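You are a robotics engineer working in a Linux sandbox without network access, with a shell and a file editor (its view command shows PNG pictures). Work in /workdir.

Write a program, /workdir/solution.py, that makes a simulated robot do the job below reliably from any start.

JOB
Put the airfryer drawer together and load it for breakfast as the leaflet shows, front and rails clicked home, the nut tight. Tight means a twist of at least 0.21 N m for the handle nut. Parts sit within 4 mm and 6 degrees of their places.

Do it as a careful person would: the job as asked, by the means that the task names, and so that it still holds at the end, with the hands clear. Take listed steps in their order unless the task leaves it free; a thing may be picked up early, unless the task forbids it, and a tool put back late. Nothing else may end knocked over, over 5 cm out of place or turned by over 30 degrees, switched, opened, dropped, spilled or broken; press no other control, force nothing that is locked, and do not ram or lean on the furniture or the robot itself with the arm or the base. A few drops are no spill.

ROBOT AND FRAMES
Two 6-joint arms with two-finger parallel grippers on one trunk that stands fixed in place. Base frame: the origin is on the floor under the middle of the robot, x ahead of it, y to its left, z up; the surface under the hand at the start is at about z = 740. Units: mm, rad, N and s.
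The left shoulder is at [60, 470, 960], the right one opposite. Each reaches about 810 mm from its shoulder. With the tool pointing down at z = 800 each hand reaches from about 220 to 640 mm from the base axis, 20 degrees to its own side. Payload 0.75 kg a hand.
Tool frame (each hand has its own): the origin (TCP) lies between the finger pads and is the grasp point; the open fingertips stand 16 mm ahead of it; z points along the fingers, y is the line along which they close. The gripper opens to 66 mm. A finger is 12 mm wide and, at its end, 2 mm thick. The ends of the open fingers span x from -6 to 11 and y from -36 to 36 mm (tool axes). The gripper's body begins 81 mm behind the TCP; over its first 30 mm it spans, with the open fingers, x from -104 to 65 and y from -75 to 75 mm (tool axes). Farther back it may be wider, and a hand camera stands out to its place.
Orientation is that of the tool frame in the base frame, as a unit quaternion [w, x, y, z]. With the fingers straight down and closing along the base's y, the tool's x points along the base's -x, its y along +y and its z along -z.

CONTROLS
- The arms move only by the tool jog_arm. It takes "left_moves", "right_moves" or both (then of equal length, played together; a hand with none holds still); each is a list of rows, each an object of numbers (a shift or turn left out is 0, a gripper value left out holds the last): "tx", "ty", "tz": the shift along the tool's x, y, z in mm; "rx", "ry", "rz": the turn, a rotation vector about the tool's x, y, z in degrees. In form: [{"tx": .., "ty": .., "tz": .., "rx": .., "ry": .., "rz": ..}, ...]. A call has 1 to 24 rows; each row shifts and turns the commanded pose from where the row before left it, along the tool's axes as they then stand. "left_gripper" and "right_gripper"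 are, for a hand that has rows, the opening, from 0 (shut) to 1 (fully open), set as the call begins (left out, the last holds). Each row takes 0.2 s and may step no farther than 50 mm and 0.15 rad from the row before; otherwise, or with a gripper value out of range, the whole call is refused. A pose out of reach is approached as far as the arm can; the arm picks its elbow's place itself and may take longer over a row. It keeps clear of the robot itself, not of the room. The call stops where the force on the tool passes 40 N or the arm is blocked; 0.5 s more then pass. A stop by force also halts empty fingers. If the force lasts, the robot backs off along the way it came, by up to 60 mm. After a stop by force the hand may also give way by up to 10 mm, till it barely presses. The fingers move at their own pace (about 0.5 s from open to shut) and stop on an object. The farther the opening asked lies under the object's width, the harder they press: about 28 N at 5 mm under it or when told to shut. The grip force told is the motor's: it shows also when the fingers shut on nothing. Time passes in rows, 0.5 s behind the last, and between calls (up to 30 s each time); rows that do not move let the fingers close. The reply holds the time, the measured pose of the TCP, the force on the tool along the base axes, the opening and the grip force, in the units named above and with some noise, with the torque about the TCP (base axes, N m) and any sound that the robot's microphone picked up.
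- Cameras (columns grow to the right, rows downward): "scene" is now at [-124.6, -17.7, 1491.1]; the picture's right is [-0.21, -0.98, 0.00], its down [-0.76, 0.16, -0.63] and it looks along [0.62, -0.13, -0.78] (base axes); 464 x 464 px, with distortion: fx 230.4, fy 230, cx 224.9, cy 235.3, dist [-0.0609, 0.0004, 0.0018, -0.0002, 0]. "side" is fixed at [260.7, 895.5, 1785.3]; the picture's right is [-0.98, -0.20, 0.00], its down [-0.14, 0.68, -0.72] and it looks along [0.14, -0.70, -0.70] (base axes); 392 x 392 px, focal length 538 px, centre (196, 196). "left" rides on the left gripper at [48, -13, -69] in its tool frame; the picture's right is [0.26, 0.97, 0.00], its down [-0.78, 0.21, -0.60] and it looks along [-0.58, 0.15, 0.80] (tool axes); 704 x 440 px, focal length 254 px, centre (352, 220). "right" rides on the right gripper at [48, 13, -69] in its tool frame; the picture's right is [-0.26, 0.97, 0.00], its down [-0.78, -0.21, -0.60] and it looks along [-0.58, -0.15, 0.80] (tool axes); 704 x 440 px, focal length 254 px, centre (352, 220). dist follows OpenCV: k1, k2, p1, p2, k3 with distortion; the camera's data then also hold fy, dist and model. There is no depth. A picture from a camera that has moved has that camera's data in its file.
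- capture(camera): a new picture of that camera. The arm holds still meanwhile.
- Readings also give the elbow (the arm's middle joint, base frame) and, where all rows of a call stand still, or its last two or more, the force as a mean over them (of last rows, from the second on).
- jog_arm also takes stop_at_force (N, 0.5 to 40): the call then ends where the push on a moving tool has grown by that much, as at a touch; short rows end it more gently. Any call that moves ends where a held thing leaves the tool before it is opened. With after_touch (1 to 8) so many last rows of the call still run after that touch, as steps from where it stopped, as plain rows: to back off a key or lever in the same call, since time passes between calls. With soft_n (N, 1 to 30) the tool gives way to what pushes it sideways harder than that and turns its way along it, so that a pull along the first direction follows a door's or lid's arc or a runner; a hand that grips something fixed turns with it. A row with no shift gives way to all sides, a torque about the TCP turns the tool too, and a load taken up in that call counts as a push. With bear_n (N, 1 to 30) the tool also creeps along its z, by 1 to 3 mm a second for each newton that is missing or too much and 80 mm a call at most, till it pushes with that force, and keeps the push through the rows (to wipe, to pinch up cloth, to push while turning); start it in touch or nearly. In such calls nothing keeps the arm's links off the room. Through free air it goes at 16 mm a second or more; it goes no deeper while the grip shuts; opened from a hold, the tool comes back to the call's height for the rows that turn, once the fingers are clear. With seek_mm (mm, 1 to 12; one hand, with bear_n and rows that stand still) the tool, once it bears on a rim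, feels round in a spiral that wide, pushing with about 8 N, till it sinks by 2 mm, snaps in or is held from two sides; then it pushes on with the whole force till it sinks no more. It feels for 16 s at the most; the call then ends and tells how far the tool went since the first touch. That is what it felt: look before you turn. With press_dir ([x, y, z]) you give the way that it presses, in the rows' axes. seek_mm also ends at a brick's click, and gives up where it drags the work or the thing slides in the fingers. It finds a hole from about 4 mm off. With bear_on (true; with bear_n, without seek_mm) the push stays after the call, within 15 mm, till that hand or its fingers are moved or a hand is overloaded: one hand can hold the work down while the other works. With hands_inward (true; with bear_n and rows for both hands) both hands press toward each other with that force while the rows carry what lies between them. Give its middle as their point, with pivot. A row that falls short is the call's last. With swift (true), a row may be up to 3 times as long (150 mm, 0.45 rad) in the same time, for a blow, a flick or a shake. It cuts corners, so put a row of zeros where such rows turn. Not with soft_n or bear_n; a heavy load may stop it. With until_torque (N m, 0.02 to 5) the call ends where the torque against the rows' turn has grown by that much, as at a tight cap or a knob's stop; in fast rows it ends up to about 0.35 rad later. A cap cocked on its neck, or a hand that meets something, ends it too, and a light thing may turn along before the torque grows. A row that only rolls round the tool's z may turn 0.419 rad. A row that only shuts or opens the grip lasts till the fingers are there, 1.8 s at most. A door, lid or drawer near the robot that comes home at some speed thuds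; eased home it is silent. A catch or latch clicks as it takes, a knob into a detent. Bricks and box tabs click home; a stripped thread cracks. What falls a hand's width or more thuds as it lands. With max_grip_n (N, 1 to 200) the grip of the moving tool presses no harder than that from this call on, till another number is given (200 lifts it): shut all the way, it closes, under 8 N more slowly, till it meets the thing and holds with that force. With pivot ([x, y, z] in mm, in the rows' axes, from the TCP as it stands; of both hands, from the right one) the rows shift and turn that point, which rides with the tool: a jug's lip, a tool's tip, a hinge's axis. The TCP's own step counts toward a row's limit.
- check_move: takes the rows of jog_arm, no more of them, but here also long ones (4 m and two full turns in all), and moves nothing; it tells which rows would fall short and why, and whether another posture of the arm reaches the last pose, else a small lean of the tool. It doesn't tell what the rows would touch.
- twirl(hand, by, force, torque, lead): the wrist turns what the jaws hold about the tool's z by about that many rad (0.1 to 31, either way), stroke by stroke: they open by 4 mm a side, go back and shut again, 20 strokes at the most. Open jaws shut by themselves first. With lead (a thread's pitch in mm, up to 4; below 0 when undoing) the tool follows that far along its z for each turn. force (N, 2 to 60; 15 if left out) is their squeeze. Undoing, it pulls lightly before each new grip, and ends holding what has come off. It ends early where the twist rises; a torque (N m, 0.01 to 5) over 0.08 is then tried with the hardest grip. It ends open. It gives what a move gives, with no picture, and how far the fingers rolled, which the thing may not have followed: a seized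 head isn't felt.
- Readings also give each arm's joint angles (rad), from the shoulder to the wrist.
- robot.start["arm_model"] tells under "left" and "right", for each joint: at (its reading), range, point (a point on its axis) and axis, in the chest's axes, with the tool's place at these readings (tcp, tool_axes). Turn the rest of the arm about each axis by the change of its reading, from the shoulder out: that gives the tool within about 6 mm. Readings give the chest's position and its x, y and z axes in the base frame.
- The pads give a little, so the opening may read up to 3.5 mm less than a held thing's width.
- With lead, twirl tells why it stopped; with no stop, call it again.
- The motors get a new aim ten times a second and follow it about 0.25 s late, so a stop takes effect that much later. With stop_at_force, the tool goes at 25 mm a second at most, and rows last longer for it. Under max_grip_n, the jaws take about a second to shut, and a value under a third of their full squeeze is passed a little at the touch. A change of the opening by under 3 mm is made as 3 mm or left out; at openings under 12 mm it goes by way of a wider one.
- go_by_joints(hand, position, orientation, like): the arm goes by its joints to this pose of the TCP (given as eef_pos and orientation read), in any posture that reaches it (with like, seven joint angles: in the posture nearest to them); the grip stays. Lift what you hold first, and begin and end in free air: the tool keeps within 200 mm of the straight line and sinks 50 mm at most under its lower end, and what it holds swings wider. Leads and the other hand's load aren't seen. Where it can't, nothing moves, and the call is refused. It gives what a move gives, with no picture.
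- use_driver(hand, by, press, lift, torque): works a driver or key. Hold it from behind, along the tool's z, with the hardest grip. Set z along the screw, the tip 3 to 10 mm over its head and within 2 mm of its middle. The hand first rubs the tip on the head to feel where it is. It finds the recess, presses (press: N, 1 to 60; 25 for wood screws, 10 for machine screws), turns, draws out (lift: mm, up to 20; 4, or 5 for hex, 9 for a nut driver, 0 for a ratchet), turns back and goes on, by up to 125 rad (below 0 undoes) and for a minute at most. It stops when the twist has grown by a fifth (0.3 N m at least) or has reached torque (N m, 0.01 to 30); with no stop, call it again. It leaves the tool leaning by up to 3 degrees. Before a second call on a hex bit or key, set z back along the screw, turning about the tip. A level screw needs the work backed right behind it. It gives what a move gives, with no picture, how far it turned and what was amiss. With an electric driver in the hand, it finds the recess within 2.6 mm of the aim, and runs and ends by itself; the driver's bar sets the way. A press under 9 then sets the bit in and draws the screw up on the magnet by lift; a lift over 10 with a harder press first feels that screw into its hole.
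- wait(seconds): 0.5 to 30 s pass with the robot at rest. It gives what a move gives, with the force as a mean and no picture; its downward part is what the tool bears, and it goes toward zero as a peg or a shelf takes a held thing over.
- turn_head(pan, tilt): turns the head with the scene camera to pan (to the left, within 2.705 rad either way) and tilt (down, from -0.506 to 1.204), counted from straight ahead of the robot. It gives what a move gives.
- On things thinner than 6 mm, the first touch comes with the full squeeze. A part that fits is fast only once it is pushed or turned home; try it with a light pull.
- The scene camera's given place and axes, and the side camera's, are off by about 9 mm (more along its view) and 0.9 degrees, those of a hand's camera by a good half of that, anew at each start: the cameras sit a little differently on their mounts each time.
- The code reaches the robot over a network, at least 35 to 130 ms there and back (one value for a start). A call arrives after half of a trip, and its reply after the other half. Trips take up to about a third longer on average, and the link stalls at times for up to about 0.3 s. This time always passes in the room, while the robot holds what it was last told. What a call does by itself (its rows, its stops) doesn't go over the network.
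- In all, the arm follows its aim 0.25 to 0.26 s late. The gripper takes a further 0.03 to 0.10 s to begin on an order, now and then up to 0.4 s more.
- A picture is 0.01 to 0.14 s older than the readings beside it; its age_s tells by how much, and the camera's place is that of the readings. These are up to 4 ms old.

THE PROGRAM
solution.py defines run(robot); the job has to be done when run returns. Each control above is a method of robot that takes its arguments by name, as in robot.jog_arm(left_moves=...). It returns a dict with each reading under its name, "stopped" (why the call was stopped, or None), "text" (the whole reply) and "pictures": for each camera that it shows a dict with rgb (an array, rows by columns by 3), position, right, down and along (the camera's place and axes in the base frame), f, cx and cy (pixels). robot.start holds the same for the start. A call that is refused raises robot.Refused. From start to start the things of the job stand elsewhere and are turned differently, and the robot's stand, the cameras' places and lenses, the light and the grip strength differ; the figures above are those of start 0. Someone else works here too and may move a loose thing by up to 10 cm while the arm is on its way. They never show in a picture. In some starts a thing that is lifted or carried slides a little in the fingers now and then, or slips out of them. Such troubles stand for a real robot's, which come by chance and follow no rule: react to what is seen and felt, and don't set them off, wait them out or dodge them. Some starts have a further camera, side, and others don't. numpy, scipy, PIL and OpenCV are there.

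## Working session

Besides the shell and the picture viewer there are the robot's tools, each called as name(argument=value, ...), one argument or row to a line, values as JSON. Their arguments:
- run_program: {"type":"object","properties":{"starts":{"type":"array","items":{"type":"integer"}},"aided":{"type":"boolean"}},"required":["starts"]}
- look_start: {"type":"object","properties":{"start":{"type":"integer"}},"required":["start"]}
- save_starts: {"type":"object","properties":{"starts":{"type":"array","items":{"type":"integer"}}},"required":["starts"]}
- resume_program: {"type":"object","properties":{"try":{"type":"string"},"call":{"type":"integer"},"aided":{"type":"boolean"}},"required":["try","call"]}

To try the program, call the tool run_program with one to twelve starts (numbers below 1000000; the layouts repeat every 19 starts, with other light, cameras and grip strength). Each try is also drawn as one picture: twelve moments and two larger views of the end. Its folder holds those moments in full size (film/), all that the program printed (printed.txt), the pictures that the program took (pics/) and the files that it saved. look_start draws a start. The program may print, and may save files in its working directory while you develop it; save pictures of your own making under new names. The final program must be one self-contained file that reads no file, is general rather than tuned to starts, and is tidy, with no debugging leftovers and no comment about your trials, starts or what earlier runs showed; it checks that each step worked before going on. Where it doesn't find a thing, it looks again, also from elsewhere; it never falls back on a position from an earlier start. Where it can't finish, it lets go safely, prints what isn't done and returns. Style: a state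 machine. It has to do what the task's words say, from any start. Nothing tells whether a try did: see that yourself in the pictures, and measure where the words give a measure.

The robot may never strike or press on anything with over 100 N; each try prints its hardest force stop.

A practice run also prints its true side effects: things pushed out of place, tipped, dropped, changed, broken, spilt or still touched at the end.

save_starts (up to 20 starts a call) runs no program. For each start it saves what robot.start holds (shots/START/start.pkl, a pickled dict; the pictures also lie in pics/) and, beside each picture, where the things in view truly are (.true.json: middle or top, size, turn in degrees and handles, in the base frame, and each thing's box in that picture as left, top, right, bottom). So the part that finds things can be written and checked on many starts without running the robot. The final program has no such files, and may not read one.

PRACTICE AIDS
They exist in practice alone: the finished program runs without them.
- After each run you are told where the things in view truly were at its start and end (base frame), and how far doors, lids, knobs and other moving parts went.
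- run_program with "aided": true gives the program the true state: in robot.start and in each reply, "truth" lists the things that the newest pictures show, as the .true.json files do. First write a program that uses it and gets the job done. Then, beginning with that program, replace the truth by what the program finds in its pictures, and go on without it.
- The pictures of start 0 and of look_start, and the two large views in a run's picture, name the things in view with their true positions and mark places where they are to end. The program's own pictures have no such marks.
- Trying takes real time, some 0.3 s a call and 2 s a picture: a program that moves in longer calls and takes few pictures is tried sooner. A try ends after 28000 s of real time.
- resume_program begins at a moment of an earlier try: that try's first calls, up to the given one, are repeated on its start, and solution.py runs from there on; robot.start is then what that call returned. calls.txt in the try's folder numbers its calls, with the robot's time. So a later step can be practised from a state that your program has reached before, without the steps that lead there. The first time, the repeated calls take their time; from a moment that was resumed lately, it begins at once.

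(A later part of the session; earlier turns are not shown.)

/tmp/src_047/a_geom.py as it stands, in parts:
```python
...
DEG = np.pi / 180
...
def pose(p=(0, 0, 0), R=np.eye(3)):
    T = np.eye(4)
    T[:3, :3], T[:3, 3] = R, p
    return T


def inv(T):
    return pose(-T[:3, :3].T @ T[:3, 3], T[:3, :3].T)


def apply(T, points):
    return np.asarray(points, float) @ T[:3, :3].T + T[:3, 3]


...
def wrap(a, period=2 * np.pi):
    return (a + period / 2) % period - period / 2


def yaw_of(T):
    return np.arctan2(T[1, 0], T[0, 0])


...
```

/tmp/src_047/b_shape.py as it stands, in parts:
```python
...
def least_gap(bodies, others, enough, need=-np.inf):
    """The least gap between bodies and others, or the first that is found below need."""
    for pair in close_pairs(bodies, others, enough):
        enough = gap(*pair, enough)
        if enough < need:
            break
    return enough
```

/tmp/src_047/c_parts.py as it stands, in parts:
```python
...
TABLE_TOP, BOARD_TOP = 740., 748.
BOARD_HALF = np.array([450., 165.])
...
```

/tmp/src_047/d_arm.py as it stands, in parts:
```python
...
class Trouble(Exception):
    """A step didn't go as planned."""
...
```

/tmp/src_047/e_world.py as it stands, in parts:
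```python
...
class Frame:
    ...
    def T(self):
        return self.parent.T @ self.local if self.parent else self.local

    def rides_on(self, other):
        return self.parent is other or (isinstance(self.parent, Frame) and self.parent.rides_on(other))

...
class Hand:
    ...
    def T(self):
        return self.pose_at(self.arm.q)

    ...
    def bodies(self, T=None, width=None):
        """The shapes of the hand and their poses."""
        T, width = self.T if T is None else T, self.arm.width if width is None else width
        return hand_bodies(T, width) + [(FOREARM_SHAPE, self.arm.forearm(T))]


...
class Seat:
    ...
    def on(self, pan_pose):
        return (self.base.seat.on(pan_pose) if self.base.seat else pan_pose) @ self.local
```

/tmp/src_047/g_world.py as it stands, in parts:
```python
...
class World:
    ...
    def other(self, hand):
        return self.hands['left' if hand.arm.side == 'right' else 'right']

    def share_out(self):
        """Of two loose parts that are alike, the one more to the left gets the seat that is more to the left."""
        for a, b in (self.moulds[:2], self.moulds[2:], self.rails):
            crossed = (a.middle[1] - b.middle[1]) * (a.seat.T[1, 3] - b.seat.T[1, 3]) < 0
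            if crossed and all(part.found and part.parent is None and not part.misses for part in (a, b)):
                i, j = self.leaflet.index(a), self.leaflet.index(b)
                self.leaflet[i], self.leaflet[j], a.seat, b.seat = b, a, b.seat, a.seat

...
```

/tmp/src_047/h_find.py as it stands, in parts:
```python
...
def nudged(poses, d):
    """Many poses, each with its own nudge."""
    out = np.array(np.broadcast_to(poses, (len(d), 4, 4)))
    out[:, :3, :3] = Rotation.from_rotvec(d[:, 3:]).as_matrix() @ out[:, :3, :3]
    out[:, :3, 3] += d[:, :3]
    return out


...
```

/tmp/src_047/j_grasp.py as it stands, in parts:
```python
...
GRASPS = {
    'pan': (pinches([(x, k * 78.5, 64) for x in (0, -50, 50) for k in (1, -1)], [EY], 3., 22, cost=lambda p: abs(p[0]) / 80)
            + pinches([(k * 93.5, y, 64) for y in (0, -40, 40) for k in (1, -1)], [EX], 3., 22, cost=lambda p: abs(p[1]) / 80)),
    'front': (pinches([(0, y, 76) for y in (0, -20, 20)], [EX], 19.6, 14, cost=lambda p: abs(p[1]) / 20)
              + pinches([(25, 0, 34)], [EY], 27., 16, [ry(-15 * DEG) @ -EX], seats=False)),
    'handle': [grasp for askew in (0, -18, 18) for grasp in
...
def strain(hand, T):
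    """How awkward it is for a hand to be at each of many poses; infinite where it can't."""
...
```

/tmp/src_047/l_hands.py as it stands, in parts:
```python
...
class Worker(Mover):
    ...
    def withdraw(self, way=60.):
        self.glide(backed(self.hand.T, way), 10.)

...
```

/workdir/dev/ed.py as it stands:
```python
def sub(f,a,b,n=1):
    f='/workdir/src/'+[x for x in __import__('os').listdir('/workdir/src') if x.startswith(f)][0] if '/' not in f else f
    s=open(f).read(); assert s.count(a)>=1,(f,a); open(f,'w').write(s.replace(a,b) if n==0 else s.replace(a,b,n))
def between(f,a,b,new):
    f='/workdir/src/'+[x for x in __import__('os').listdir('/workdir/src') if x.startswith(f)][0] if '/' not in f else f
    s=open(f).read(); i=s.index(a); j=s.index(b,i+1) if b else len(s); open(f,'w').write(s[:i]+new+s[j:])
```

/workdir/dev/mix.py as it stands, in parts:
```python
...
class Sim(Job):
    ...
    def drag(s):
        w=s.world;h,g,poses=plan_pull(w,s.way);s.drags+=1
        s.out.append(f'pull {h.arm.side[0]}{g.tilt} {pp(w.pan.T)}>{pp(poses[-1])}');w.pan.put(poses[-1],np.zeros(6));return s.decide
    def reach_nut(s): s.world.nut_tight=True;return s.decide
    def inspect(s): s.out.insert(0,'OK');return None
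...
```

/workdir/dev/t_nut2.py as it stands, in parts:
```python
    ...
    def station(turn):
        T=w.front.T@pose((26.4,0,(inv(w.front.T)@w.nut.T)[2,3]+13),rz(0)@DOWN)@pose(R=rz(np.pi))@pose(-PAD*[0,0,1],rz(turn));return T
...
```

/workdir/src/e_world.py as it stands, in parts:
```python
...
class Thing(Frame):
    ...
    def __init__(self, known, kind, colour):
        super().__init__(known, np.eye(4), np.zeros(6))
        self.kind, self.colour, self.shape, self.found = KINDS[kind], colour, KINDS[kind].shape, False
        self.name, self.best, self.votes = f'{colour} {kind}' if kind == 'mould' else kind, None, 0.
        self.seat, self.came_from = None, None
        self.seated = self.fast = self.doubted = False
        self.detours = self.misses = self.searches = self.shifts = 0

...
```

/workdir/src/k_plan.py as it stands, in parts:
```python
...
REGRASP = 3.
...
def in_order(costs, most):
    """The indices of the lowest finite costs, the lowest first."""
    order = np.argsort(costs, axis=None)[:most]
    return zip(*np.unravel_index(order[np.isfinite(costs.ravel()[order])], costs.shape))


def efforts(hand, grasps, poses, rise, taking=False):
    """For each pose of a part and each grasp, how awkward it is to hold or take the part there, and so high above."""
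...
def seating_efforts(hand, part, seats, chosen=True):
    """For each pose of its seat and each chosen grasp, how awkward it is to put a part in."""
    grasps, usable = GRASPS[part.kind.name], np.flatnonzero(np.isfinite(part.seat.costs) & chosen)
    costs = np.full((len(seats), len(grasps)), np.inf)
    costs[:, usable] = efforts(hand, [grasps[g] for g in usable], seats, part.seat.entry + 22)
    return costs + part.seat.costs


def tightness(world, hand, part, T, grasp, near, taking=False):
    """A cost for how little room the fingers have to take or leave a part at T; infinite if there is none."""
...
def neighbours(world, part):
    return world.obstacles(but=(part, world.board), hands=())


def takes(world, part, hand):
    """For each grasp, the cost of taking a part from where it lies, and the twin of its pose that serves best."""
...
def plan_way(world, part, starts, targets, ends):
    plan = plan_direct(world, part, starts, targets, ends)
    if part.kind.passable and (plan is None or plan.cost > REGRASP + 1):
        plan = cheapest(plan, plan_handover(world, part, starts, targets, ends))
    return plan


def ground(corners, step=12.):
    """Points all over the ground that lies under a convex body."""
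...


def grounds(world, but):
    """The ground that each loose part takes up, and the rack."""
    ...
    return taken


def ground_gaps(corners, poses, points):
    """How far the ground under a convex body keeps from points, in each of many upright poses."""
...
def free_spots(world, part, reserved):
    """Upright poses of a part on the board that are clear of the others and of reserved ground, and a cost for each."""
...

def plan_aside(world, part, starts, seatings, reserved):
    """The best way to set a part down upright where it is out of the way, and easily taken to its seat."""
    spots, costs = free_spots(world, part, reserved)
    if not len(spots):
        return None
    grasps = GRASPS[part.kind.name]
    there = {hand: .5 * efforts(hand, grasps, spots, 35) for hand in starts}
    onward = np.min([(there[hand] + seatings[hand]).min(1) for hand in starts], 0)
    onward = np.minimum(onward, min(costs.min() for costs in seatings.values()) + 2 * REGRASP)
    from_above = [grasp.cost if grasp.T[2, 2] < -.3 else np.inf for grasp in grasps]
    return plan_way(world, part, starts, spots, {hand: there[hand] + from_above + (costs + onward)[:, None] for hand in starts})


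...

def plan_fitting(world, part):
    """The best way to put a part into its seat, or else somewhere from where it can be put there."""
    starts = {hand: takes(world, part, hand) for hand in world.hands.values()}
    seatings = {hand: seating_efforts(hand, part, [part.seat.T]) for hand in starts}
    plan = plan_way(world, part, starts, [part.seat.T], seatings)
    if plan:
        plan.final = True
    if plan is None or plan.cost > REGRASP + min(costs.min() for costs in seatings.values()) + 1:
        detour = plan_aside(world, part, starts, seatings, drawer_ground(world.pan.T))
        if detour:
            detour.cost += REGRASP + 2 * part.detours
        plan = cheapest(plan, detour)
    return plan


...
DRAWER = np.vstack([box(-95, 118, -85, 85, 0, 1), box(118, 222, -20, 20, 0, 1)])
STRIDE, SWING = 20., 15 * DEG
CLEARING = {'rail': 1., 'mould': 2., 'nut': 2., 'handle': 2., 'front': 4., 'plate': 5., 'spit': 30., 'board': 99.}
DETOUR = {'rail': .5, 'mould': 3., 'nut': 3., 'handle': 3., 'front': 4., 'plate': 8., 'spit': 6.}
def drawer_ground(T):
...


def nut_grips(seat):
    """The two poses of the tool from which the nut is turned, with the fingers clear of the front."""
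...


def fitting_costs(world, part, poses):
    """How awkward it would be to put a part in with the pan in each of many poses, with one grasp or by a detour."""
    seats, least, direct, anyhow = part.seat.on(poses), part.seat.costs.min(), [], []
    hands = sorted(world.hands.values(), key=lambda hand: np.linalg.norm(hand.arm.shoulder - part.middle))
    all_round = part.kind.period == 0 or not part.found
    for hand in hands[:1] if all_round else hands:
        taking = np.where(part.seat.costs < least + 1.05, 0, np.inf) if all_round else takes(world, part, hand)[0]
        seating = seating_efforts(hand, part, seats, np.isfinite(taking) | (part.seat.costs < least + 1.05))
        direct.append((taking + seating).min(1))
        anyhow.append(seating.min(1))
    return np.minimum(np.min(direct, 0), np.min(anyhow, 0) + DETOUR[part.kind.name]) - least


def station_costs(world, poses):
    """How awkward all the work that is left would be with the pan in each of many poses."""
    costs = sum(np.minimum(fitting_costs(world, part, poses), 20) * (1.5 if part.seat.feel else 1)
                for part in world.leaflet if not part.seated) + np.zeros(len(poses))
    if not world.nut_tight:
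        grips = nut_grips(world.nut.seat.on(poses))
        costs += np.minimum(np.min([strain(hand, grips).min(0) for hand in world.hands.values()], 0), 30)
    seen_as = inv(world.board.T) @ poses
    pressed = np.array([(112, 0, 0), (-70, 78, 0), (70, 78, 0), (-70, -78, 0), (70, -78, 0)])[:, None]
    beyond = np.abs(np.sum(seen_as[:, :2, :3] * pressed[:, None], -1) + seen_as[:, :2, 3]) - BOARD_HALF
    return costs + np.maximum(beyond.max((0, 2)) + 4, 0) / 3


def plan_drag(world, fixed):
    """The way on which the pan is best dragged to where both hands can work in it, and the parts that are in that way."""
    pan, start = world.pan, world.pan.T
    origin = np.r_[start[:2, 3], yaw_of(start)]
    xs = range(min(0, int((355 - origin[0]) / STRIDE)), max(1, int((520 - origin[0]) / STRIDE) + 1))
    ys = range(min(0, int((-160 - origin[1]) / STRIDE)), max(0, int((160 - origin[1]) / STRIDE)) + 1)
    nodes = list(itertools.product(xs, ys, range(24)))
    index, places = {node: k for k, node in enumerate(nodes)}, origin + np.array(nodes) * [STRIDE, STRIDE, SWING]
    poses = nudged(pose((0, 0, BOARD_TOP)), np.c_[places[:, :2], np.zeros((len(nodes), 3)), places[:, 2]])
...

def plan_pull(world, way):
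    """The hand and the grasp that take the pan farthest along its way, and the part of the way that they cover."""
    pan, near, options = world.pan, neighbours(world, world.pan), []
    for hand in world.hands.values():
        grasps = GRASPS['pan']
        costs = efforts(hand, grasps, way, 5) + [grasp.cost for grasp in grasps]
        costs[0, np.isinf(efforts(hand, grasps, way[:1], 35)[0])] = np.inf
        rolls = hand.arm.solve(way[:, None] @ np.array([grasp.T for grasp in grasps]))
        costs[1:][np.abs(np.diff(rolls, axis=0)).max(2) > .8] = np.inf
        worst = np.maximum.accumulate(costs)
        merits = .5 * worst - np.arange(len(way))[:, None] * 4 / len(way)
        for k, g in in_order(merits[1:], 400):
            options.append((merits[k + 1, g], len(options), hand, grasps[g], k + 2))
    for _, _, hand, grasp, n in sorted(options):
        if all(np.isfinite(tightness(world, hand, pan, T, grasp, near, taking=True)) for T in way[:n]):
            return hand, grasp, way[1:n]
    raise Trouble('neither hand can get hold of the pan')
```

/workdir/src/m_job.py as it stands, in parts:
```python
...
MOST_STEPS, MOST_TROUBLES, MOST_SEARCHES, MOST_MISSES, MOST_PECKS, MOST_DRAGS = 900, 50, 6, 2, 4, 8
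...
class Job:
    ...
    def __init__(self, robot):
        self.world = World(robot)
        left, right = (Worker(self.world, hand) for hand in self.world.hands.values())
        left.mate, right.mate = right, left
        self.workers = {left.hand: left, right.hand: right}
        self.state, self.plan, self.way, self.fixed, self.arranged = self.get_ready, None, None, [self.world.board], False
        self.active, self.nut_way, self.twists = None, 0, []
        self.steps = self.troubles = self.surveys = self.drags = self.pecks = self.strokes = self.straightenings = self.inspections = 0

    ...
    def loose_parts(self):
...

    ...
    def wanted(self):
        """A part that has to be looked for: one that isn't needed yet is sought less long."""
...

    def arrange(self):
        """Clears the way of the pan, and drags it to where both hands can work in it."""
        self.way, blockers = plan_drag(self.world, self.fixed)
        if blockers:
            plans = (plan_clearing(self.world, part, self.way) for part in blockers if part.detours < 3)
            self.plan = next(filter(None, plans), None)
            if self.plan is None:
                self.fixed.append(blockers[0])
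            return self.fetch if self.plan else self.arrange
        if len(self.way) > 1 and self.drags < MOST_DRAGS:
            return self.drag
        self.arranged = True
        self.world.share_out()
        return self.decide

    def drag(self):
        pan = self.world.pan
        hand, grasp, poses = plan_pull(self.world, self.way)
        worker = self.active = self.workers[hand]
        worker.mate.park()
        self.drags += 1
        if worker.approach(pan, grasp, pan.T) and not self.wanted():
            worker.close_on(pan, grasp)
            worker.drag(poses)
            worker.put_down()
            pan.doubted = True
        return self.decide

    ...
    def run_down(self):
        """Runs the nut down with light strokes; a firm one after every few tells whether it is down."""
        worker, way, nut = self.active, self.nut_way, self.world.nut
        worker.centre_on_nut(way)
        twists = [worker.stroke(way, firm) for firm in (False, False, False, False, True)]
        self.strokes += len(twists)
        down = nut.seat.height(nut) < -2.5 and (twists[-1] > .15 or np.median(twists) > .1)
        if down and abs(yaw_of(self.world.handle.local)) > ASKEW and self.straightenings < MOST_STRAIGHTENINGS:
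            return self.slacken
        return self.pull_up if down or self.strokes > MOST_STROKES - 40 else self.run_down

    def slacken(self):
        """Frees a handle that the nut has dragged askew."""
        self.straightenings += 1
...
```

View /workdir/view/s.png

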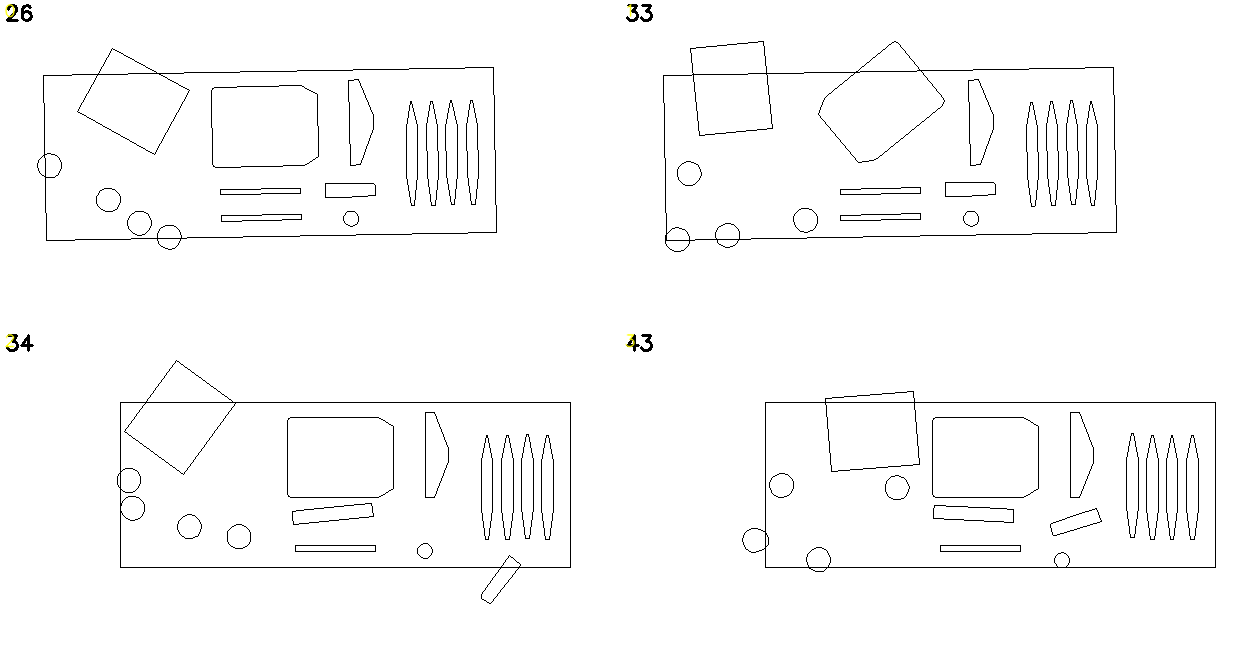

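```bash
cd /workdir/dev; export OMP_NUM_THREADS=1 OPENBLAS_NUM_THREADS=1 PYTHONPATH=.:$PYTHONPATH; cat > e1.py <<'E'
from ed import *
between('k_','def plan_aside','def plan_fitting','''def plan_aside(world, part, starts, seatings, reserved, station):
    """The best way to set a part down upright where it is out of the way, and easily taken once the pan is at its station."""
    spots, costs = free_spots(world, part, reserved)
    if not len(spots):
        return None
    grasps, hands = GRASPS[part.kind.name], list(starts)
    there = {hand: .5 * efforts(hand, grasps, spots, 35) for hand in hands}
    by_detour = min(each.min() for each in seatings.values()) + 2 * REGRASP
    onward = np.array([there[hand] + np.minimum(seatings[hand], by_detour) for hand in hands])
    near = [(world.pan.shape, station)] + [(other.shape, other.seat.on(station)) for other in world.leaflet[:world.leaflet.index(part)][:2]]
    for k, spot in enumerate(spots):
        costs[k] += next((onward[h, k, g] for h, g in in_order(onward[:, k], 8)
                          if least_gap(hands[h].bodies(spot @ grasps[g].take, grasps[g].opening), near, 12., 12.) >= 12), np.inf)
    from_above = [grasp.cost if grasp.T[2, 2] < -.3 else np.inf for grasp in grasps]
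    return plan_way(world, part, starts, spots, {hand: there[hand] + from_above + costs[:, None] for hand in hands})


def plan_clearing(world, part, way, wanted=()):
    """The best way to take a part out of the way on which the pan is to be dragged, and off other ground that is wanted."""
    starts = {hand: takes(world, part, hand) for hand in world.hands.values()}
    seatings = {hand: np.minimum(seating_efforts(hand, part, [part.seat.on(way[-1])]), 20) for hand in starts}
    reserved = np.vstack([ground(apply(T, world.pan.shape.all), 25) for T in way] + [drawer_ground(way[-1]), *wanted])
    return plan_aside(world, part, starts, seatings, reserved, way[-1])


''')
sub('k_','plan_aside(world, part, starts, seatings, drawer_ground(world.pan.T))','plan_aside(world, part, starts, seatings, drawer_ground(world.pan.T), world.pan.T)')
between('k_','def plan_drag','def plan_pull','''def plan_drag(world, fixed, hemmed=None):
    """The way on which the pan is best dragged to where both hands can work in it, or else away from a part that it
    hems in, and the parts that are in that way."""
    pan, start = world.pan, world.pan.T
    origin = np.r_[start[:2, 3], yaw_of(start)]
    xs = range(min(0, int((355 - origin[0]) / STRIDE)), max(3, int((520 - origin[0]) / STRIDE) + 1))
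    ys = range(min(-3, int((-160 - origin[1]) / STRIDE)), max(3, int((160 - origin[1]) / STRIDE)) + 1)
    nodes = list(itertools.product(xs, ys, range(24)))
    index, places = {node: k for k, node in enumerate(nodes)}, origin + np.array(nodes) * [STRIDE, STRIDE, SWING]
    poses = nudged(pose((0, 0, BOARD_TOP)), np.c_[places[:, :2], np.zeros((len(nodes), 3)), places[:, 2]])
    first, taken = index[0, 0, 0], grounds(world, pan)
    body = np.vstack([apply(inv(start) @ thing.T, thing.shape.all) for thing in world.things if thing is pan or thing.rides_on(pan)])
    gone = np.linalg.norm(places[:, :2] - origin[:2], axis=1) + 100 * np.abs(wrap(places[:, 2] - origin[2]))
    gaps = np.array([ground_gaps(body, poses, points) for points in taken.values()])
    blocked, narrow = gaps < np.minimum(16, gaps[:, first, None] - 1 + .05 * gone), np.clip(1 - gaps / 36, 0, 1)
    behind = np.max((inv(world.board.T) @ poses)[:, 1] @ np.c_[body, np.ones(len(body))].T, 1)
    allowed = (behind < max(behind[first] + 5, BOARD_HALF[1] + 40)) & (places[:, 0] < max(origin[0], 600) + 1)
    if hemmed:
        stations = np.flatnonzero(gaps[list(taken).index(hemmed)] > 45)
        endings, crowded = dict.fromkeys(stations, 0.), dict(zip(stations, blocked[:, stations].T))
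    else:
        stations = np.flatnonzero((places[:, 0] < 480) & (np.abs(places[:, 1]) < 100) | (np.arange(len(nodes)) == first))
        endings = dict(zip(stations, station_costs(world, poses[stations])))
        crowded = dict(zip(stations, np.array([ground_gaps(DRAWER, poses[stations], points) < 16 for points in taken.values()]).T))
    prices = np.array([CLEARING['board' if thing in (*fixed, hemmed) else thing.kind.name] for thing in taken])
    queue, reached, best = [(0., first, first, np.zeros(len(taken), bool))], {}, (np.inf, first, np.zeros(len(taken), bool))
    offers = {first: 0.}
    while queue and queue[0][0] < best[0]:
        cost, k, before, moved = heapq.heappop(queue)
        if k in reached:
            continue
        reached[k] = before
        if k in endings:
            total = cost + endings[k] + prices @ (crowded[k] & ~moved)
            best = (total, k, moved | crowded[k]) if total < best[0] else best
        for step in itertools.product((-1, 0, 1), repeat=3):
            n = index.get((nodes[k][0] + step[0], nodes[k][1] + step[1], (nodes[k][2] + step[2]) % 24))
            if n is not None and n not in reached and allowed[n]:
                far = 1 + max(0, places[n, 0] - 450) / 80
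                offer = (cost + .04 * np.hypot(step[0], step[1]) + .07 * far * abs(step[2]) + 1.2 * (k == first)
                         + prices @ (blocked[:, n] & ~moved) + .15 * narrow[:, n] @ ~moved)
                if offer < offers.get(n, np.inf):
                    offers[n] = offer
                    heapq.heappush(queue, (offer, n, k, moved | blocked[:, n]))
    way = [best[1]]
    while way[-1] != first:
        way.append(reached[way[-1]])
    blockers = [thing for thing, moved in zip(taken, best[2]) if moved and thing not in (*fixed, hemmed)]
    return poses[way[::-1]], sorted(blockers, key=lambda thing: -CLEARING[thing.kind.name])


def hemmed_in(world, part):
    """Whether the fingers find no room at a part that lies close to the pan."""
    near = ground_gaps(world.pan.shape.all, world.pan.T[None], ground(apply(part.T, part.shape.all)))[0] < 40
    return near and not any(np.isfinite(takes(world, part, hand)[0]).any() for hand in world.hands.values())


''')
between('m_','    def arrange(self):','    def drag(self):','''    def arrange(self):
        """Clears the way of the pan, and drags it to where both hands can work in it. A part that it hems in is freed first."""
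        world = self.world
        hemmed = next((part for part in self.loose_parts() if part.found and part.seat and hemmed_in(world, part)), None)
        self.way, blockers = plan_drag(world, self.fixed, hemmed if self.drags < MOST_DRAGS / 2 else None)
        if blockers:
            plans = (plan_clearing(world, part, self.way) for part in blockers if part.detours < 3)
            self.plan = next(filter(None, plans), None)
            if self.plan is None:
                self.fixed.append(blockers[0])
            return self.fetch if self.plan else self.arrange
        if len(self.way) > 1 and self.drags < MOST_DRAGS:
            return self.drag
        self.arranged, self.fixed = True, [world.board]
        world.share_out()
        return self.decide

''')
E
python3 e1.py; (python3 mix.py "[26,33,16]+list(range(45,54))" > /tmp/a.txt 2>&1 &) ; sleep 3; timeout 560 python3 mix.py "[34,43,7]+list(range(54,64))" > /tmp/b.txt 2>&1; sleep 15; cat /tmp/a.txt /tmp/b.txt | cut -c1-330
```

```text
26 51s worst 10  FAIL | front 10r40(613,-124,-152) | nut 0r0(356,-155,-93) | handle 6r30>-40(509,449,-120) | rail 1l0(391,242,46) | rail 3l0(367,457,-121) | pull l0 (547,102,-89)>(427,2,166) | pull l0 (427,2,166)>(427,-18,151) | rail 1l0(523,177,106) | !!ay to put the front in | !!ay to put the front in | !!ay to put the front i
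33 36s worst 6  OK | front 6r-40>30(449,338,-150) | nut 1r0(355,-149,-90) | handle 3r0(353,-196,-88) | rail 3l0(392,198,34) | rail 2l0(500,416,87) | pull l10 (598,91,129)>(438,-9,159)
16 34s worst 8  OK | front 8r-10>50(445,283,-179) | nut 0l-20(600,500,107) | rail 5l-20>0(408,-154,-179) | rail 1l0(387,489,158) | pull l10 (623,142,-88)>(443,22,-178) | pull l0 (443,22,-178)>(443,2,167)
45 19s worst 4  OK | handle 2r0(417,-322,-165) | rail 2r0(630,-424,-94) | rail 4r10>-10(466,181,-55) | pull r-20 (629,-133,-89)>(409,-33,-89)
46 24s worst 5  OK | pull r0 (539,-107,31)>(559,-107,1) | tm 0l0(415,286,-16) | om 1l0(412,141,-113) | rail 5l-30(356,259,103) | rail 4l20>0(340,-461,-91) | pull r-10 (559,-107,1)>(439,-27,-59)
47 20s worst 5  OK | rail 1r0(341,-401,-90) | rail 4r-20>-10(489,218,115) | pull r-40 (608,-23,115)>(528,-23,160) | pull r-20 (528,-23,160)>(448,-3,175) | front 5r0>0
48 18s worst 6  OK | rail 6r10>-10(423,286,-162) | rail 1r0(350,-479,-88) | pull r-20 (609,-101,-49)>(429,-41,-64)
49 21s worst 4  OK | om 0l0(566,293,-7) | rail 3r0(587,-492,-91) | rail 4r20>0(298,191,-83) | pull r0 (532,-156,5)>(392,-16,-55)
50 28s worst 3  OK | tm 0l0(498,253,-45) | handle 3r0(415,-317,-146) | rail 2r0(344,-490,-92) | rail 1r0(627,-433,-92) | pull r-10 (616,-118,-127)>(416,-38,-82)
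51 33s worst 10  OK | tm 0l0(512,215,-59) | tm 1r0(624,-411,99) | om 0l0(391,245,-65) | rail 6r10>-10(456,202,-81) | rail 5r10>-10(588,235,-31) | pull r0 (545,-149,-90)>(425,-29,-75) | rail 3l-10(343,158,-88) | !!ay to put the plate in | plate 10l-40(575,94,-78)
52 20s worst 4  OK | rail 0r-10(588,-316,-90) | rail 4r-10>10(521,431,155) | pull l0 (539,37,-12)>(399,57,-162) | pull l0 (399,57,-162)>(399,17,-177)
53 28s worst 3  OK | om 1l0(517,270,28) | rail 3l40(395,140,8) | rail 1r0(421,-272,-59) | pull r0 (590,-150,-120)>(430,-30,-60)
34 18s worst 5  OK | pull r-20 (545,-49,-90)>(585,-49,-90) | rail 5r10>-10(530,183,-42) | rail 1r0(400,-288,174) | pull r-20 (585,-49,-90)>(425,-9,-60)
43 21s worst 6  OK | pull r-10 (545,-99,-90)>(585,-119,-90) | tm 1l0(597,286,-31) | rail 2l-30(402,162,-142) | rail 6r0>20(400,276,-24) | pull r-10 (585,-119,-90)>(425,-19,-75)
7 27s worst 6  OK | om 1l0(491,190,-25) | rail 6r10>10(395,216,-160) | rail 0r0(340,-490,90) | pull r0 (601,-207,-163)>(421,-7,-73)
54 25s worst 3  OK | rail 1r-10(623,-356,-91) | rail 2l-10(365,365,111) | pull l-30 (537,-0,-91)>(497,20,-166) | pull l-10 (497,20,-166)>(437,20,179)
55 20s worst 5  OK | handle 2l-30(411,265,-128) | rail 0r-10(595,-333,92) | rail 5r10>-10(477,413,-149) | pull l0 (495,44,-89)>(395,-16,-179)
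56 22s worst 2  OK | rail 2l-40(496,253,46) | rail 1r0(627,-480,91) | pull r0 (572,-111,85)>(432,-71,-50) | tm 0r-10(579,-210,-14) | pull r0 (432,-71,-50)>(412,-31,-80)
57 63s worst 50  OK | rail 6l-10(419,189,-39) | rail 1l-20(585,321,-169) | pull r-20 (560,-80,56)>(440,-40,161) | pull r0 (440,-40,161)>(440,-20,176) | rail 11l0(459,204,-34) | rail 13l0(450,165,-39) | rail 15l0(527,230,152) | rail 17l0(468,194,146) | rail 19l0(449,248,-29) | rail 21l0(477,192,-34) | rail 23l0(419,185,-39) | rai
58 22s worst 9  OK | om 0l0(442,181,-7) | rail 9r10(341,-426,-92) | rail 5l-20>-10(627,-473,87) | pull r-10 (545,-99,-90)>(425,-39,-60)
59 23s worst 2  OK | tm 0l0(410,268,-10) | rail 2l-30(393,147,-141) | rail 1r0(343,-451,88) | pull r-20 (582,-138,58)>(442,-18,-62)
60 22s worst 4  OK | nut 0r0(353,-336,-117) | om 0l0(410,163,-19) | rail 3r0(630,-468,-93) | rail 4r-10>10(343,256,-86) | pull r-10 (544,-92,-90)>(404,-52,-90)
61 20s worst 3  OK | rail 2r-20(624,-294,-95) | rail 0l0(415,354,-160) | pull l-20 (574,44,-1)>(434,24,59) | pull l0 (434,24,59)>(434,4,179)
62 26s worst 11  OK | handle 11r30>-40(548,422,-115) | rail 1r-10(625,-360,-92) | rail 4r20>0(472,214,144) | pull l-30 (623,-1,-90)>(443,19,-165) | pull l0 (443,19,-165)>(443,-1,180)
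63 19s worst 3  OK | rail 3l0(409,285,-1) | rail 0l-10(572,204,162) | pull r-20 (612,-26,62)>(432,-6,152) | pull l0 (432,-6,152)>(432,-6,167)
```

```bash
cd /workdir/dev; export OMP_NUM_THREADS=1 OPENBLAS_NUM_THREADS=1 PYTHONPATH=.:$PYTHONPATH; cat > e1.py <<'E'
from ed import *
between('k_','def station_costs','    seen_as = inv(world.board.T) @ poses\n    pressed','''def station_costs(world, poses):
    """How awkward the work that is left would be with the pan in each of many poses. It may be dragged on before it is loaded."""
    building, costs = (sum((np.minimum(fitting_costs(world, part, poses), 20) * (1.5 if part.seat.feel else 1)
                            for part in parts if not part.seated), np.zeros(len(poses)))
                       for parts in (world.leaflet[:3], world.leaflet[3:]))
    if not world.nut_tight:
        grips = nut_grips(world.nut.seat.on(poses))
        turning = np.min([strain(hand, grips).min(0) for hand in world.hands.values()], 0)
        costs = np.minimum(costs, costs.min() + SECOND_DRAG + (costs - costs.min()) / 20) + building + np.minimum(turning, 30)
''')
sub('k_',"STRIDE, SWING = 20., 15 * DEG","STRIDE, SWING, SECOND_DRAG = 20., 15 * DEG, 6.")
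sub('k_',"'handle': 2., 'front': 4., 'plate': 5.,","'handle': 2.5, 'front': 9., 'plate': 5.,")
between('k_','def plan_fitting','    plan = plan_way','''def plan_fitting(world, part):
    """The best way to put a part into its seat, or else somewhere from where it can be put there."""
    starts, near = {hand: takes(world, part, hand) for hand in world.hands.values()}, neighbours(world, part)
    seatings = {hand: seating_efforts(hand, part, [part.seat.T]) for hand in starts}
    for hand, costs in seatings.items():
        for g in np.flatnonzero(np.isfinite(costs)):
            costs[0, g] += np.inf if np.isinf(tightness(world, hand, part, part.seat.T, GRASPS[part.kind.name][g], near)) else 0
''')
sub('k_','''    if plan is None or plan.cost > REGRASP + min(costs.min() for costs in seatings.values()) + 1:''','''    if part.detours < 6 and (plan is None or plan.cost > REGRASP + min(costs.min() for costs in seatings.values()) + 1):''')
sub('m_','''            return self.pull_up
        worker.withdraw()
        return self.decide''','''            return self.pull_up
        worker.withdraw()
        self.arranged = False
        return self.decide''')
sub('/workdir/dev/mix.py','s.world.nut_tight=True;','s.world.nut_tight=True;s.arranged=False;s.out.append("NUT");')
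E
python3 e1.py; (python3 mix.py "[26,33,57,51]+list(range(0,8))" > /tmp/a.txt 2>&1 &) ; sleep 3; timeout 570 python3 mix.py "list(range(8,19))+[20,32]" > /tmp/b.txt 2>&1; sleep 25; cat /tmp/a.txt /tmp/b.txt | cut -c1-330
```

```text
26 37s worst 7  OK | handle 4r0(411,-149,-165) | nut 2r0(469,-144,-66) | rail 7l0(488,411,59) | rail 2l0(393,244,-153) | pull l-10 (547,102,-89)>(447,42,-134) | NUT | pull r-30 (447,42,-134)>(407,-18,1) | rail 4l40>-30
33 38s worst 4  OK | handle 3l30(474,331,158) | nut 0r0(355,-149,-90) | rail 3r30(354,-287,93) | rail 0l0(525,267,-0) | pull l0 (598,91,129)>(438,51,-141) | NUT | pull l-10 (438,51,-141)>(418,-9,-6)
57 35s worst 9  OK | rail 6l-10(419,189,-39) | rail 1l-20(585,321,-169) | pull r-20 (560,-80,56)>(440,-60,161) | pull r0 (440,-60,161)>(440,-20,-169) | NUT | pull r-10 (440,-20,-169)>(420,-40,-19) | pull r0 (420,-40,-19)>(400,-20,-4) | rail 9l0(578,294,59) | rail 4l-50>20
51 43s worst 6  FAIL | tm 0l0(512,215,-59) | tm 1r0(624,-411,99) | om 0l0(391,245,-65) | rail 6r10>-10(456,202,-81) | rail 5r10>-10(588,235,-31) | pull r0 (545,-149,-90)>(425,-29,-75) | NUT | pull r0 (425,-29,-75)>(445,-29,-45) | !!ay to put the plate in | !!ay to put the plate in | !!ay to put the plate in
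0 30s worst 8  OK | om 1l0(311,93,15) | rail 8r0(585,-499,88) | rail 5r10>-10(538,272,-42) | pull r0 (495,-99,-90)>(395,-39,-45) | NUT
1 26s worst 2  OK | rail 2r0(341,-401,-90) | rail 0l-10(382,142,-131) | pull r-10 (545,-49,-90)>(445,-9,-135) | NUT | pull r-20 (445,-9,-135)>(405,-29,0)
2 37s worst 4  OK | tm 0l0(426,161,-66) | rail 4l40(363,173,-121) | rail 1r0(350,-461,92) | pull r-20 (596,-132,131)>(436,-32,-109) | pull r0 (436,-32,-109)>(436,-32,-64) | NUT | pull l0 (436,-32,-64)>(416,-12,-19)
3 23s worst 5  OK | rail 3l-40(517,273,45) | rail 5l-20>0(628,-462,90) | pull r-20 (624,-144,96)>(444,-64,6) | pull r10 (444,-64,6)>(424,-24,-69) | NUT | pull r0 (424,-24,-69)>(424,-24,-24)
4 23s worst 8  OK | rail 8r0(291,-451,-90) | rail 0r0(589,-421,-91) | pull r0 (495,-99,-90)>(395,-19,-60) | NUT | rail 4r40>-30
5 28s worst 4  OK | rail 3r-10(327,-349,-91) | rail 4r-20>0(536,225,155) | pull r-20 (550,-15,178)>(430,5,178) | NUT | pull r0 (430,5,178)>(410,-15,-47) | pull l0 (410,-15,-47)>(410,-15,-17)
6 33s worst 2  OK | tm 0l0(392,143,-81) | om 1l0(597,279,1) | rail 2l-40(420,232,19) | rail 1r0(630,-500,-89) | pull r0 (557,-141,-86)>(417,-41,-56) | NUT
7 23s worst 10  OK | rail 10r10>10(429,225,2) | rail 0r0(342,-548,-90) | pull r-20 (601,-207,-163)>(421,-47,-103) | NUT | pull r0 (421,-47,-103)>(421,-27,-28)
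8 28s worst 3  OK | rail 1r-20(624,-294,-95) | rail 0l0(529,246,171) | pull l-20 (612,67,-102)>(452,27,-162) | NUT | pull l-20 (452,27,-162)>(432,7,-27) | pull l0 (432,7,-27)>(412,-13,-12)
9 33s worst 4  OK | tm 0l0(475,128,-69) | rail 2r0(628,-437,-89) | rail 4r10>10(437,217,6) | pull r10 (619,-122,108)>(439,-62,-162) | pull r-20 (439,-62,-162)>(419,-42,-87) | NUT | pull r10 (419,-42,-87)>(419,-2,-12)
10 27s worst 4  OK | rail 1l-10(485,156,-37) | rail 0r0(589,-422,89) | pull r0 (539,-79,60)>(379,-59,-30) | handle 4r0 | NUT | pull r0 (379,-59,-30)>(359,-19,-0)
11 29s worst 5  FAIL | rail 0l-10(583,365,154) | pull r-30 (575,-44,72)>(455,-4,162) | front 5r0 | NUT | !!way to put the rail in | !!way to put the rail in | !!way to put the rail in
12 28s worst 2  OK | rail 1r0(291,-341,-91) | rail 0l0(377,390,148) | pull l-20 (553,20,-177)>(393,-0,-162) | NUT | pull r-10 (393,-0,-162)>(373,-20,-12)
13 31s worst 5  OK | rail 0r0(341,-451,-90) | rail 5l-30(387,160,-141) | pull r-10 (611,-138,168)>(431,-78,-147) | NUT | pull r0 (431,-78,-147)>(411,-58,3)
14 23s worst 3  OK | rail 3l-40(460,257,60) | rail 1r0(410,-272,113) | pull r-20 (629,-133,-89)>(429,-33,-59) | NUT
15 30s worst 2  OK | rail 2r-10(353,-371,-88) | rail 0l-10(564,365,26) | pull r-20 (569,-40,77)>(449,-40,152) | pull r0 (449,-40,152)>(469,20,-118) | NUT | pull r-20 (469,20,-118)>(429,-20,-28)
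16 39s worst 8  OK | front 4r30(455,-109,-69) | rail 8l-20>-10(575,-155,-176) | rail 0l0(383,305,144) | pull l-10 (623,142,-88)>(443,42,-178) | NUT | pull l-10 (443,42,-178)>(403,-18,32) | pull r0 (403,-18,32)>(403,-18,2)
17 29s worst 2  OK | tm 0l0(480,144,-82) | rail 2r0(630,-433,-88) | rail 1l-30(524,269,53) | pull r-10 (584,-104,0)>(404,-24,-90) | NUT | pull r10 (404,-24,-90)>(404,-24,-0)
18 23s worst 2  OK | rail 0r-10(593,-297,-89) | rail 0l0(337,309,140) | pull l-10 (542,48,-175)>(402,8,170) | NUT
20 34s worst 11  OK | handle 3l-30(570,458,48) | nut 0r0(370,-158,-80) | rail 11r20>0(410,311,-57) | rail 0l0(391,458,141) | pull l-20 (584,75,26)>(424,75,-94) | pull l-10 (424,75,-94)>(444,55,-139) | NUT | pull l-10 (444,55,-139)>(424,15,-19)
32 36s worst 7  OK | handle 7r30>-40(438,274,88) | nut 0r0(358,-156,-36) | rail 3r30(355,-278,88) | rail 0l0(561,457,26) | pull l10 (576,49,-10)>(436,89,-115) | NUT | pull l10 (436,89,-115)>(416,9,-10)
```

```bash
cd /workdir/dev; export OMP_NUM_THREADS=1 OPENBLAS_NUM_THREADS=1 PYTHONPATH=.:$PYTHONPATH; cat > e1.py <<'E'
from ed import *
sub('k_',"STRIDE, SWING, SECOND_DRAG = 20., 15 * DEG, 6.","STRIDE, SWING, FIRST_DRAG, SECOND_DRAG = 20., 15 * DEG, 1.2, 14.")
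sub('k_',"def plan_drag(world, fixed, hemmed=None):","def plan_drag(world, fixed, reluctance, hemmed=None):")
sub('k_',"1.2 * (k == first)","reluctance * (k == first)")
sub('k_',"np.min(anyhow, 0) + DETOUR[part.kind.name]) - least","np.min(anyhow, 0) + DETOUR[part.kind.name] * (1 + part.stuck)) - least")
sub('k_',"np.minimum(fitting_costs(world, part, poses), 20) *","np.minimum(fitting_costs(world, part, poses), 25 * (1 + part.stuck)) *")
sub('k_',"""        crowded = dict(zip(stations, np.array([ground_gaps(DRAWER, poses[stations], points) < 16 for points in taken.values()]).T))
""","""        crowded = dict(zip(stations, np.array([ground_gaps(DRAWER, poses[stations], points) < (42 if thing in world.rails else 16)
                                               for thing, points in taken.items()]).T))
""")
sub('e_',"self.detours = self.misses = self.searches = self.shifts = 0","self.detours = self.misses = self.searches = self.shifts = self.stuck = 0")
sub('m_',"""            self.arranged = False
            raise Trouble(f'there is no way""","""            self.arranged, part.stuck = False, part.stuck + 1
            raise Trouble(f'there is no way""")
sub('m_',"""        self.way, blockers = plan_drag(world, self.fixed, hemmed if self.drags < MOST_DRAGS / 2 else None)
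""","""        self.way, blockers = plan_drag(world, self.fixed, self.reluctance, hemmed if self.drags < MOST_DRAGS / 2 else None)
        self.reluctance = FIRST_DRAG
""")
sub('m_',"""        worker.withdraw()
        self.arranged = False
""","""        worker.withdraw()
        self.arranged, self.reluctance = False, SECOND_DRAG - 2
""")
sub('m_',"self.active, self.nut_way, self.twists = None, 0, []","self.active, self.nut_way, self.twists, self.reluctance = None, 0, [], FIRST_DRAG")
sub('/workdir/dev/mix.py','s.arranged=False;','s.arranged=False;s.reluctance=SECOND_DRAG-2;')
E
python3 e1.py; (python3 mix.py "[26,33,57,51]+list(range(0,8))" > /tmp/a.txt 2>&1 &) ; sleep 3; timeout 570 python3 mix.py "list(range(8,19))+[20,32]" > /tmp/b.txt 2>&1; sleep 25; cat /tmp/a.txt /tmp/b.txt | cut -c1-330
```

```text
26 42s worst 7  OK | handle 4r0(411,-149,-165) | nut 2r0(469,-144,-66) | rail 7l0(488,411,59) | rail 2l0(393,244,-153) | pull l-10 (547,102,-89)>(447,42,-134) | NUT | pull r-30 (447,42,-134)>(407,-18,1) | rail 4l40>-30
33 38s worst 4  OK | handle 3l30(474,331,158) | nut 0r0(355,-149,-90) | rail 3r30(354,-287,93) | rail 0l0(525,267,-0) | pull l0 (598,91,129)>(438,51,-141) | NUT | pull l-10 (438,51,-141)>(418,-9,-6)
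57 48s worst 19  OK | rail 6l-10(419,189,-39) | rail 1l-20(585,321,-169) | pull r-20 (560,-80,56)>(440,-40,161) | pull r0 (440,-40,161)>(440,-20,176) | NUT | rail 11l0(459,204,-34) | rail 13l0(450,165,-39) | rail 15l0(527,230,152) | rail 17l0(468,194,146) | rail 19l0(449,248,-29) | !!way to put the rail in | pull r-10 (440,-20,1
51 39s worst 6  FAIL | tm 0l0(512,215,-59) | tm 1r0(624,-411,99) | om 0l0(391,245,-65) | rail 6r10>-10(456,202,-81) | rail 6r10>-10(578,215,57) | pull r0 (545,-149,-90)>(405,-29,-90) | NUT | !!ay to put the plate in | !!ay to put the plate in | !!ay to put the plate in
0 29s worst 8  OK | om 1l0(311,93,15) | rail 8r0(585,-499,88) | rail 5r10>-10(538,272,-42) | pull r0 (495,-99,-90)>(395,-39,-45) | NUT
1 24s worst 4  OK | rail 4l-20(563,365,-1) | rail 1r0(341,-398,-89) | pull r-10 (545,-49,-90)>(445,-9,-60) | NUT
2 30s worst 4  OK | tm 0l0(426,161,-66) | rail 4l40(363,173,-121) | rail 1r0(350,-461,92) | pull r-20 (596,-132,131)>(436,-32,-109) | pull r0 (436,-32,-109)>(436,-32,-64) | NUT
3 22s worst 5  OK | rail 3l-40(517,273,45) | rail 5l-20>0(628,-462,90) | pull r-20 (624,-144,96)>(444,-64,6) | pull r10 (444,-64,6)>(424,-24,-69) | NUT
4 22s worst 8  OK | rail 8r0(291,-451,-90) | rail 0r0(589,-421,-91) | pull r0 (495,-99,-90)>(395,-19,-60) | NUT | rail 4r40>-30
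5 18s worst 4  OK | rail 3r-10(326,-361,-91) | rail 4r-20>0(536,225,155) | pull r-20 (550,-15,178)>(430,5,178) | NUT
6 32s worst 2  OK | tm 0l0(392,143,-81) | om 1l0(597,279,1) | rail 2l-40(420,232,19) | rail 1r0(630,-500,-89) | pull r0 (557,-141,-86)>(417,-41,-56) | NUT
7 34s worst 6  OK | om 1l0(491,190,-25) | rail 6r10>10(395,216,-160) | rail 0r0(340,-490,90) | pull r0 (601,-207,-163)>(421,-7,-73) | NUT
8 25s worst 3  OK | rail 1r-20(617,-329,89) | rail 0l0(504,242,167) | pull l-20 (612,67,-102)>(452,27,-162) | pull l-10 (452,27,-162)>(432,-13,168) | NUT
9 31s worst 4  OK | tm 0l0(475,128,-69) | rail 2r0(628,-437,-89) | rail 4r10>10(437,217,6) | pull r10 (619,-122,108)>(439,-62,-162) | pull r-20 (439,-62,-162)>(419,-42,-87) | NUT
10 21s worst 4  OK | rail 1l-10(485,156,-37) | rail 0r0(589,-422,89) | pull r0 (539,-79,60)>(379,-59,-30) | handle 4r0 | NUT
11 28s worst 2  FAIL | rail 0l-10(583,365,154) | pull r-30 (575,-44,72)>(435,-4,177) | NUT | !!way to put the rail in | !!way to put the rail in | !!way to put the rail in
12 24s worst 2  OK | rail 1r0(291,-341,-91) | rail 0l0(377,390,148) | pull l-20 (553,20,-177)>(393,-0,-162) | NUT
13 30s worst 3  OK | om 1l0(601,291,0) | rail 2l40(398,169,-143) | rail 0r0(340,-464,90) | pull r10 (611,-138,168)>(431,-18,-72) | pull r0 (431,-18,-72)>(431,2,-72) | NUT
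14 42s worst 3  OK | rail 3l-40(460,257,60) | rail 1r0(410,-272,113) | rail 1r0(413,-270,112) | rail 1r0(406,-265,114) | tm 1l0(355,114,-88) | pull r-20 (629,-133,-89)>(429,-13,-59) | NUT
15 29s worst 2  OK | handle 1r0(408,-257,-147) | rail 2r-10(423,-208,-40) | rail 0l-10(565,367,-151) | pull r-20 (569,-40,77)>(449,-40,167) | pull r0 (449,-40,167)>(449,-20,-178) | NUT
16 42s worst 8  OK | front 8r-10>50(445,283,-179) | nut 0l-20(600,500,107) | rail 5l-20>0(408,-154,-179) | rail 1l0(387,489,158) | pull l10 (623,142,-88)>(443,22,-178) | pull l0 (443,22,-178)>(443,2,167) | NUT
17 24s worst 2  OK | tm 0l0(480,144,-82) | rail 2r0(630,-433,-88) | rail 1l-30(524,269,53) | pull r-10 (584,-104,0)>(404,-24,-90) | NUT
18 18s worst 2  OK | rail 0r-10(593,-297,-89) | rail 0l0(337,309,140) | pull l-10 (542,48,-175)>(402,8,170) | NUT
20 36s worst 8  FAIL | handle 3l-30(570,458,48) | rail 5l10>10(350,-295,-91) | rail 0l0(440,392,-163) | pull l10 (584,75,26)>(444,75,116) | pull l-10 (444,75,116)>(444,35,176) | front 8r-20(490,-110,-89) | front 4r0 | NUT | !!way to put the spit in | pull l-20 (444,35,176)>(444,-5,41) | pull r0 (444,-5,41)>(424,-65,-4) | !!way t
32 41s worst 7  OK | handle 7r30>-40(438,274,88) | nut 0r0(358,-156,-36) | rail 3r30(355,-278,88) | rail 0l0(561,457,26) | pull l10 (576,49,-10)>(436,89,-115) | NUT | pull l10 (436,89,-115)>(416,9,-10)
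```

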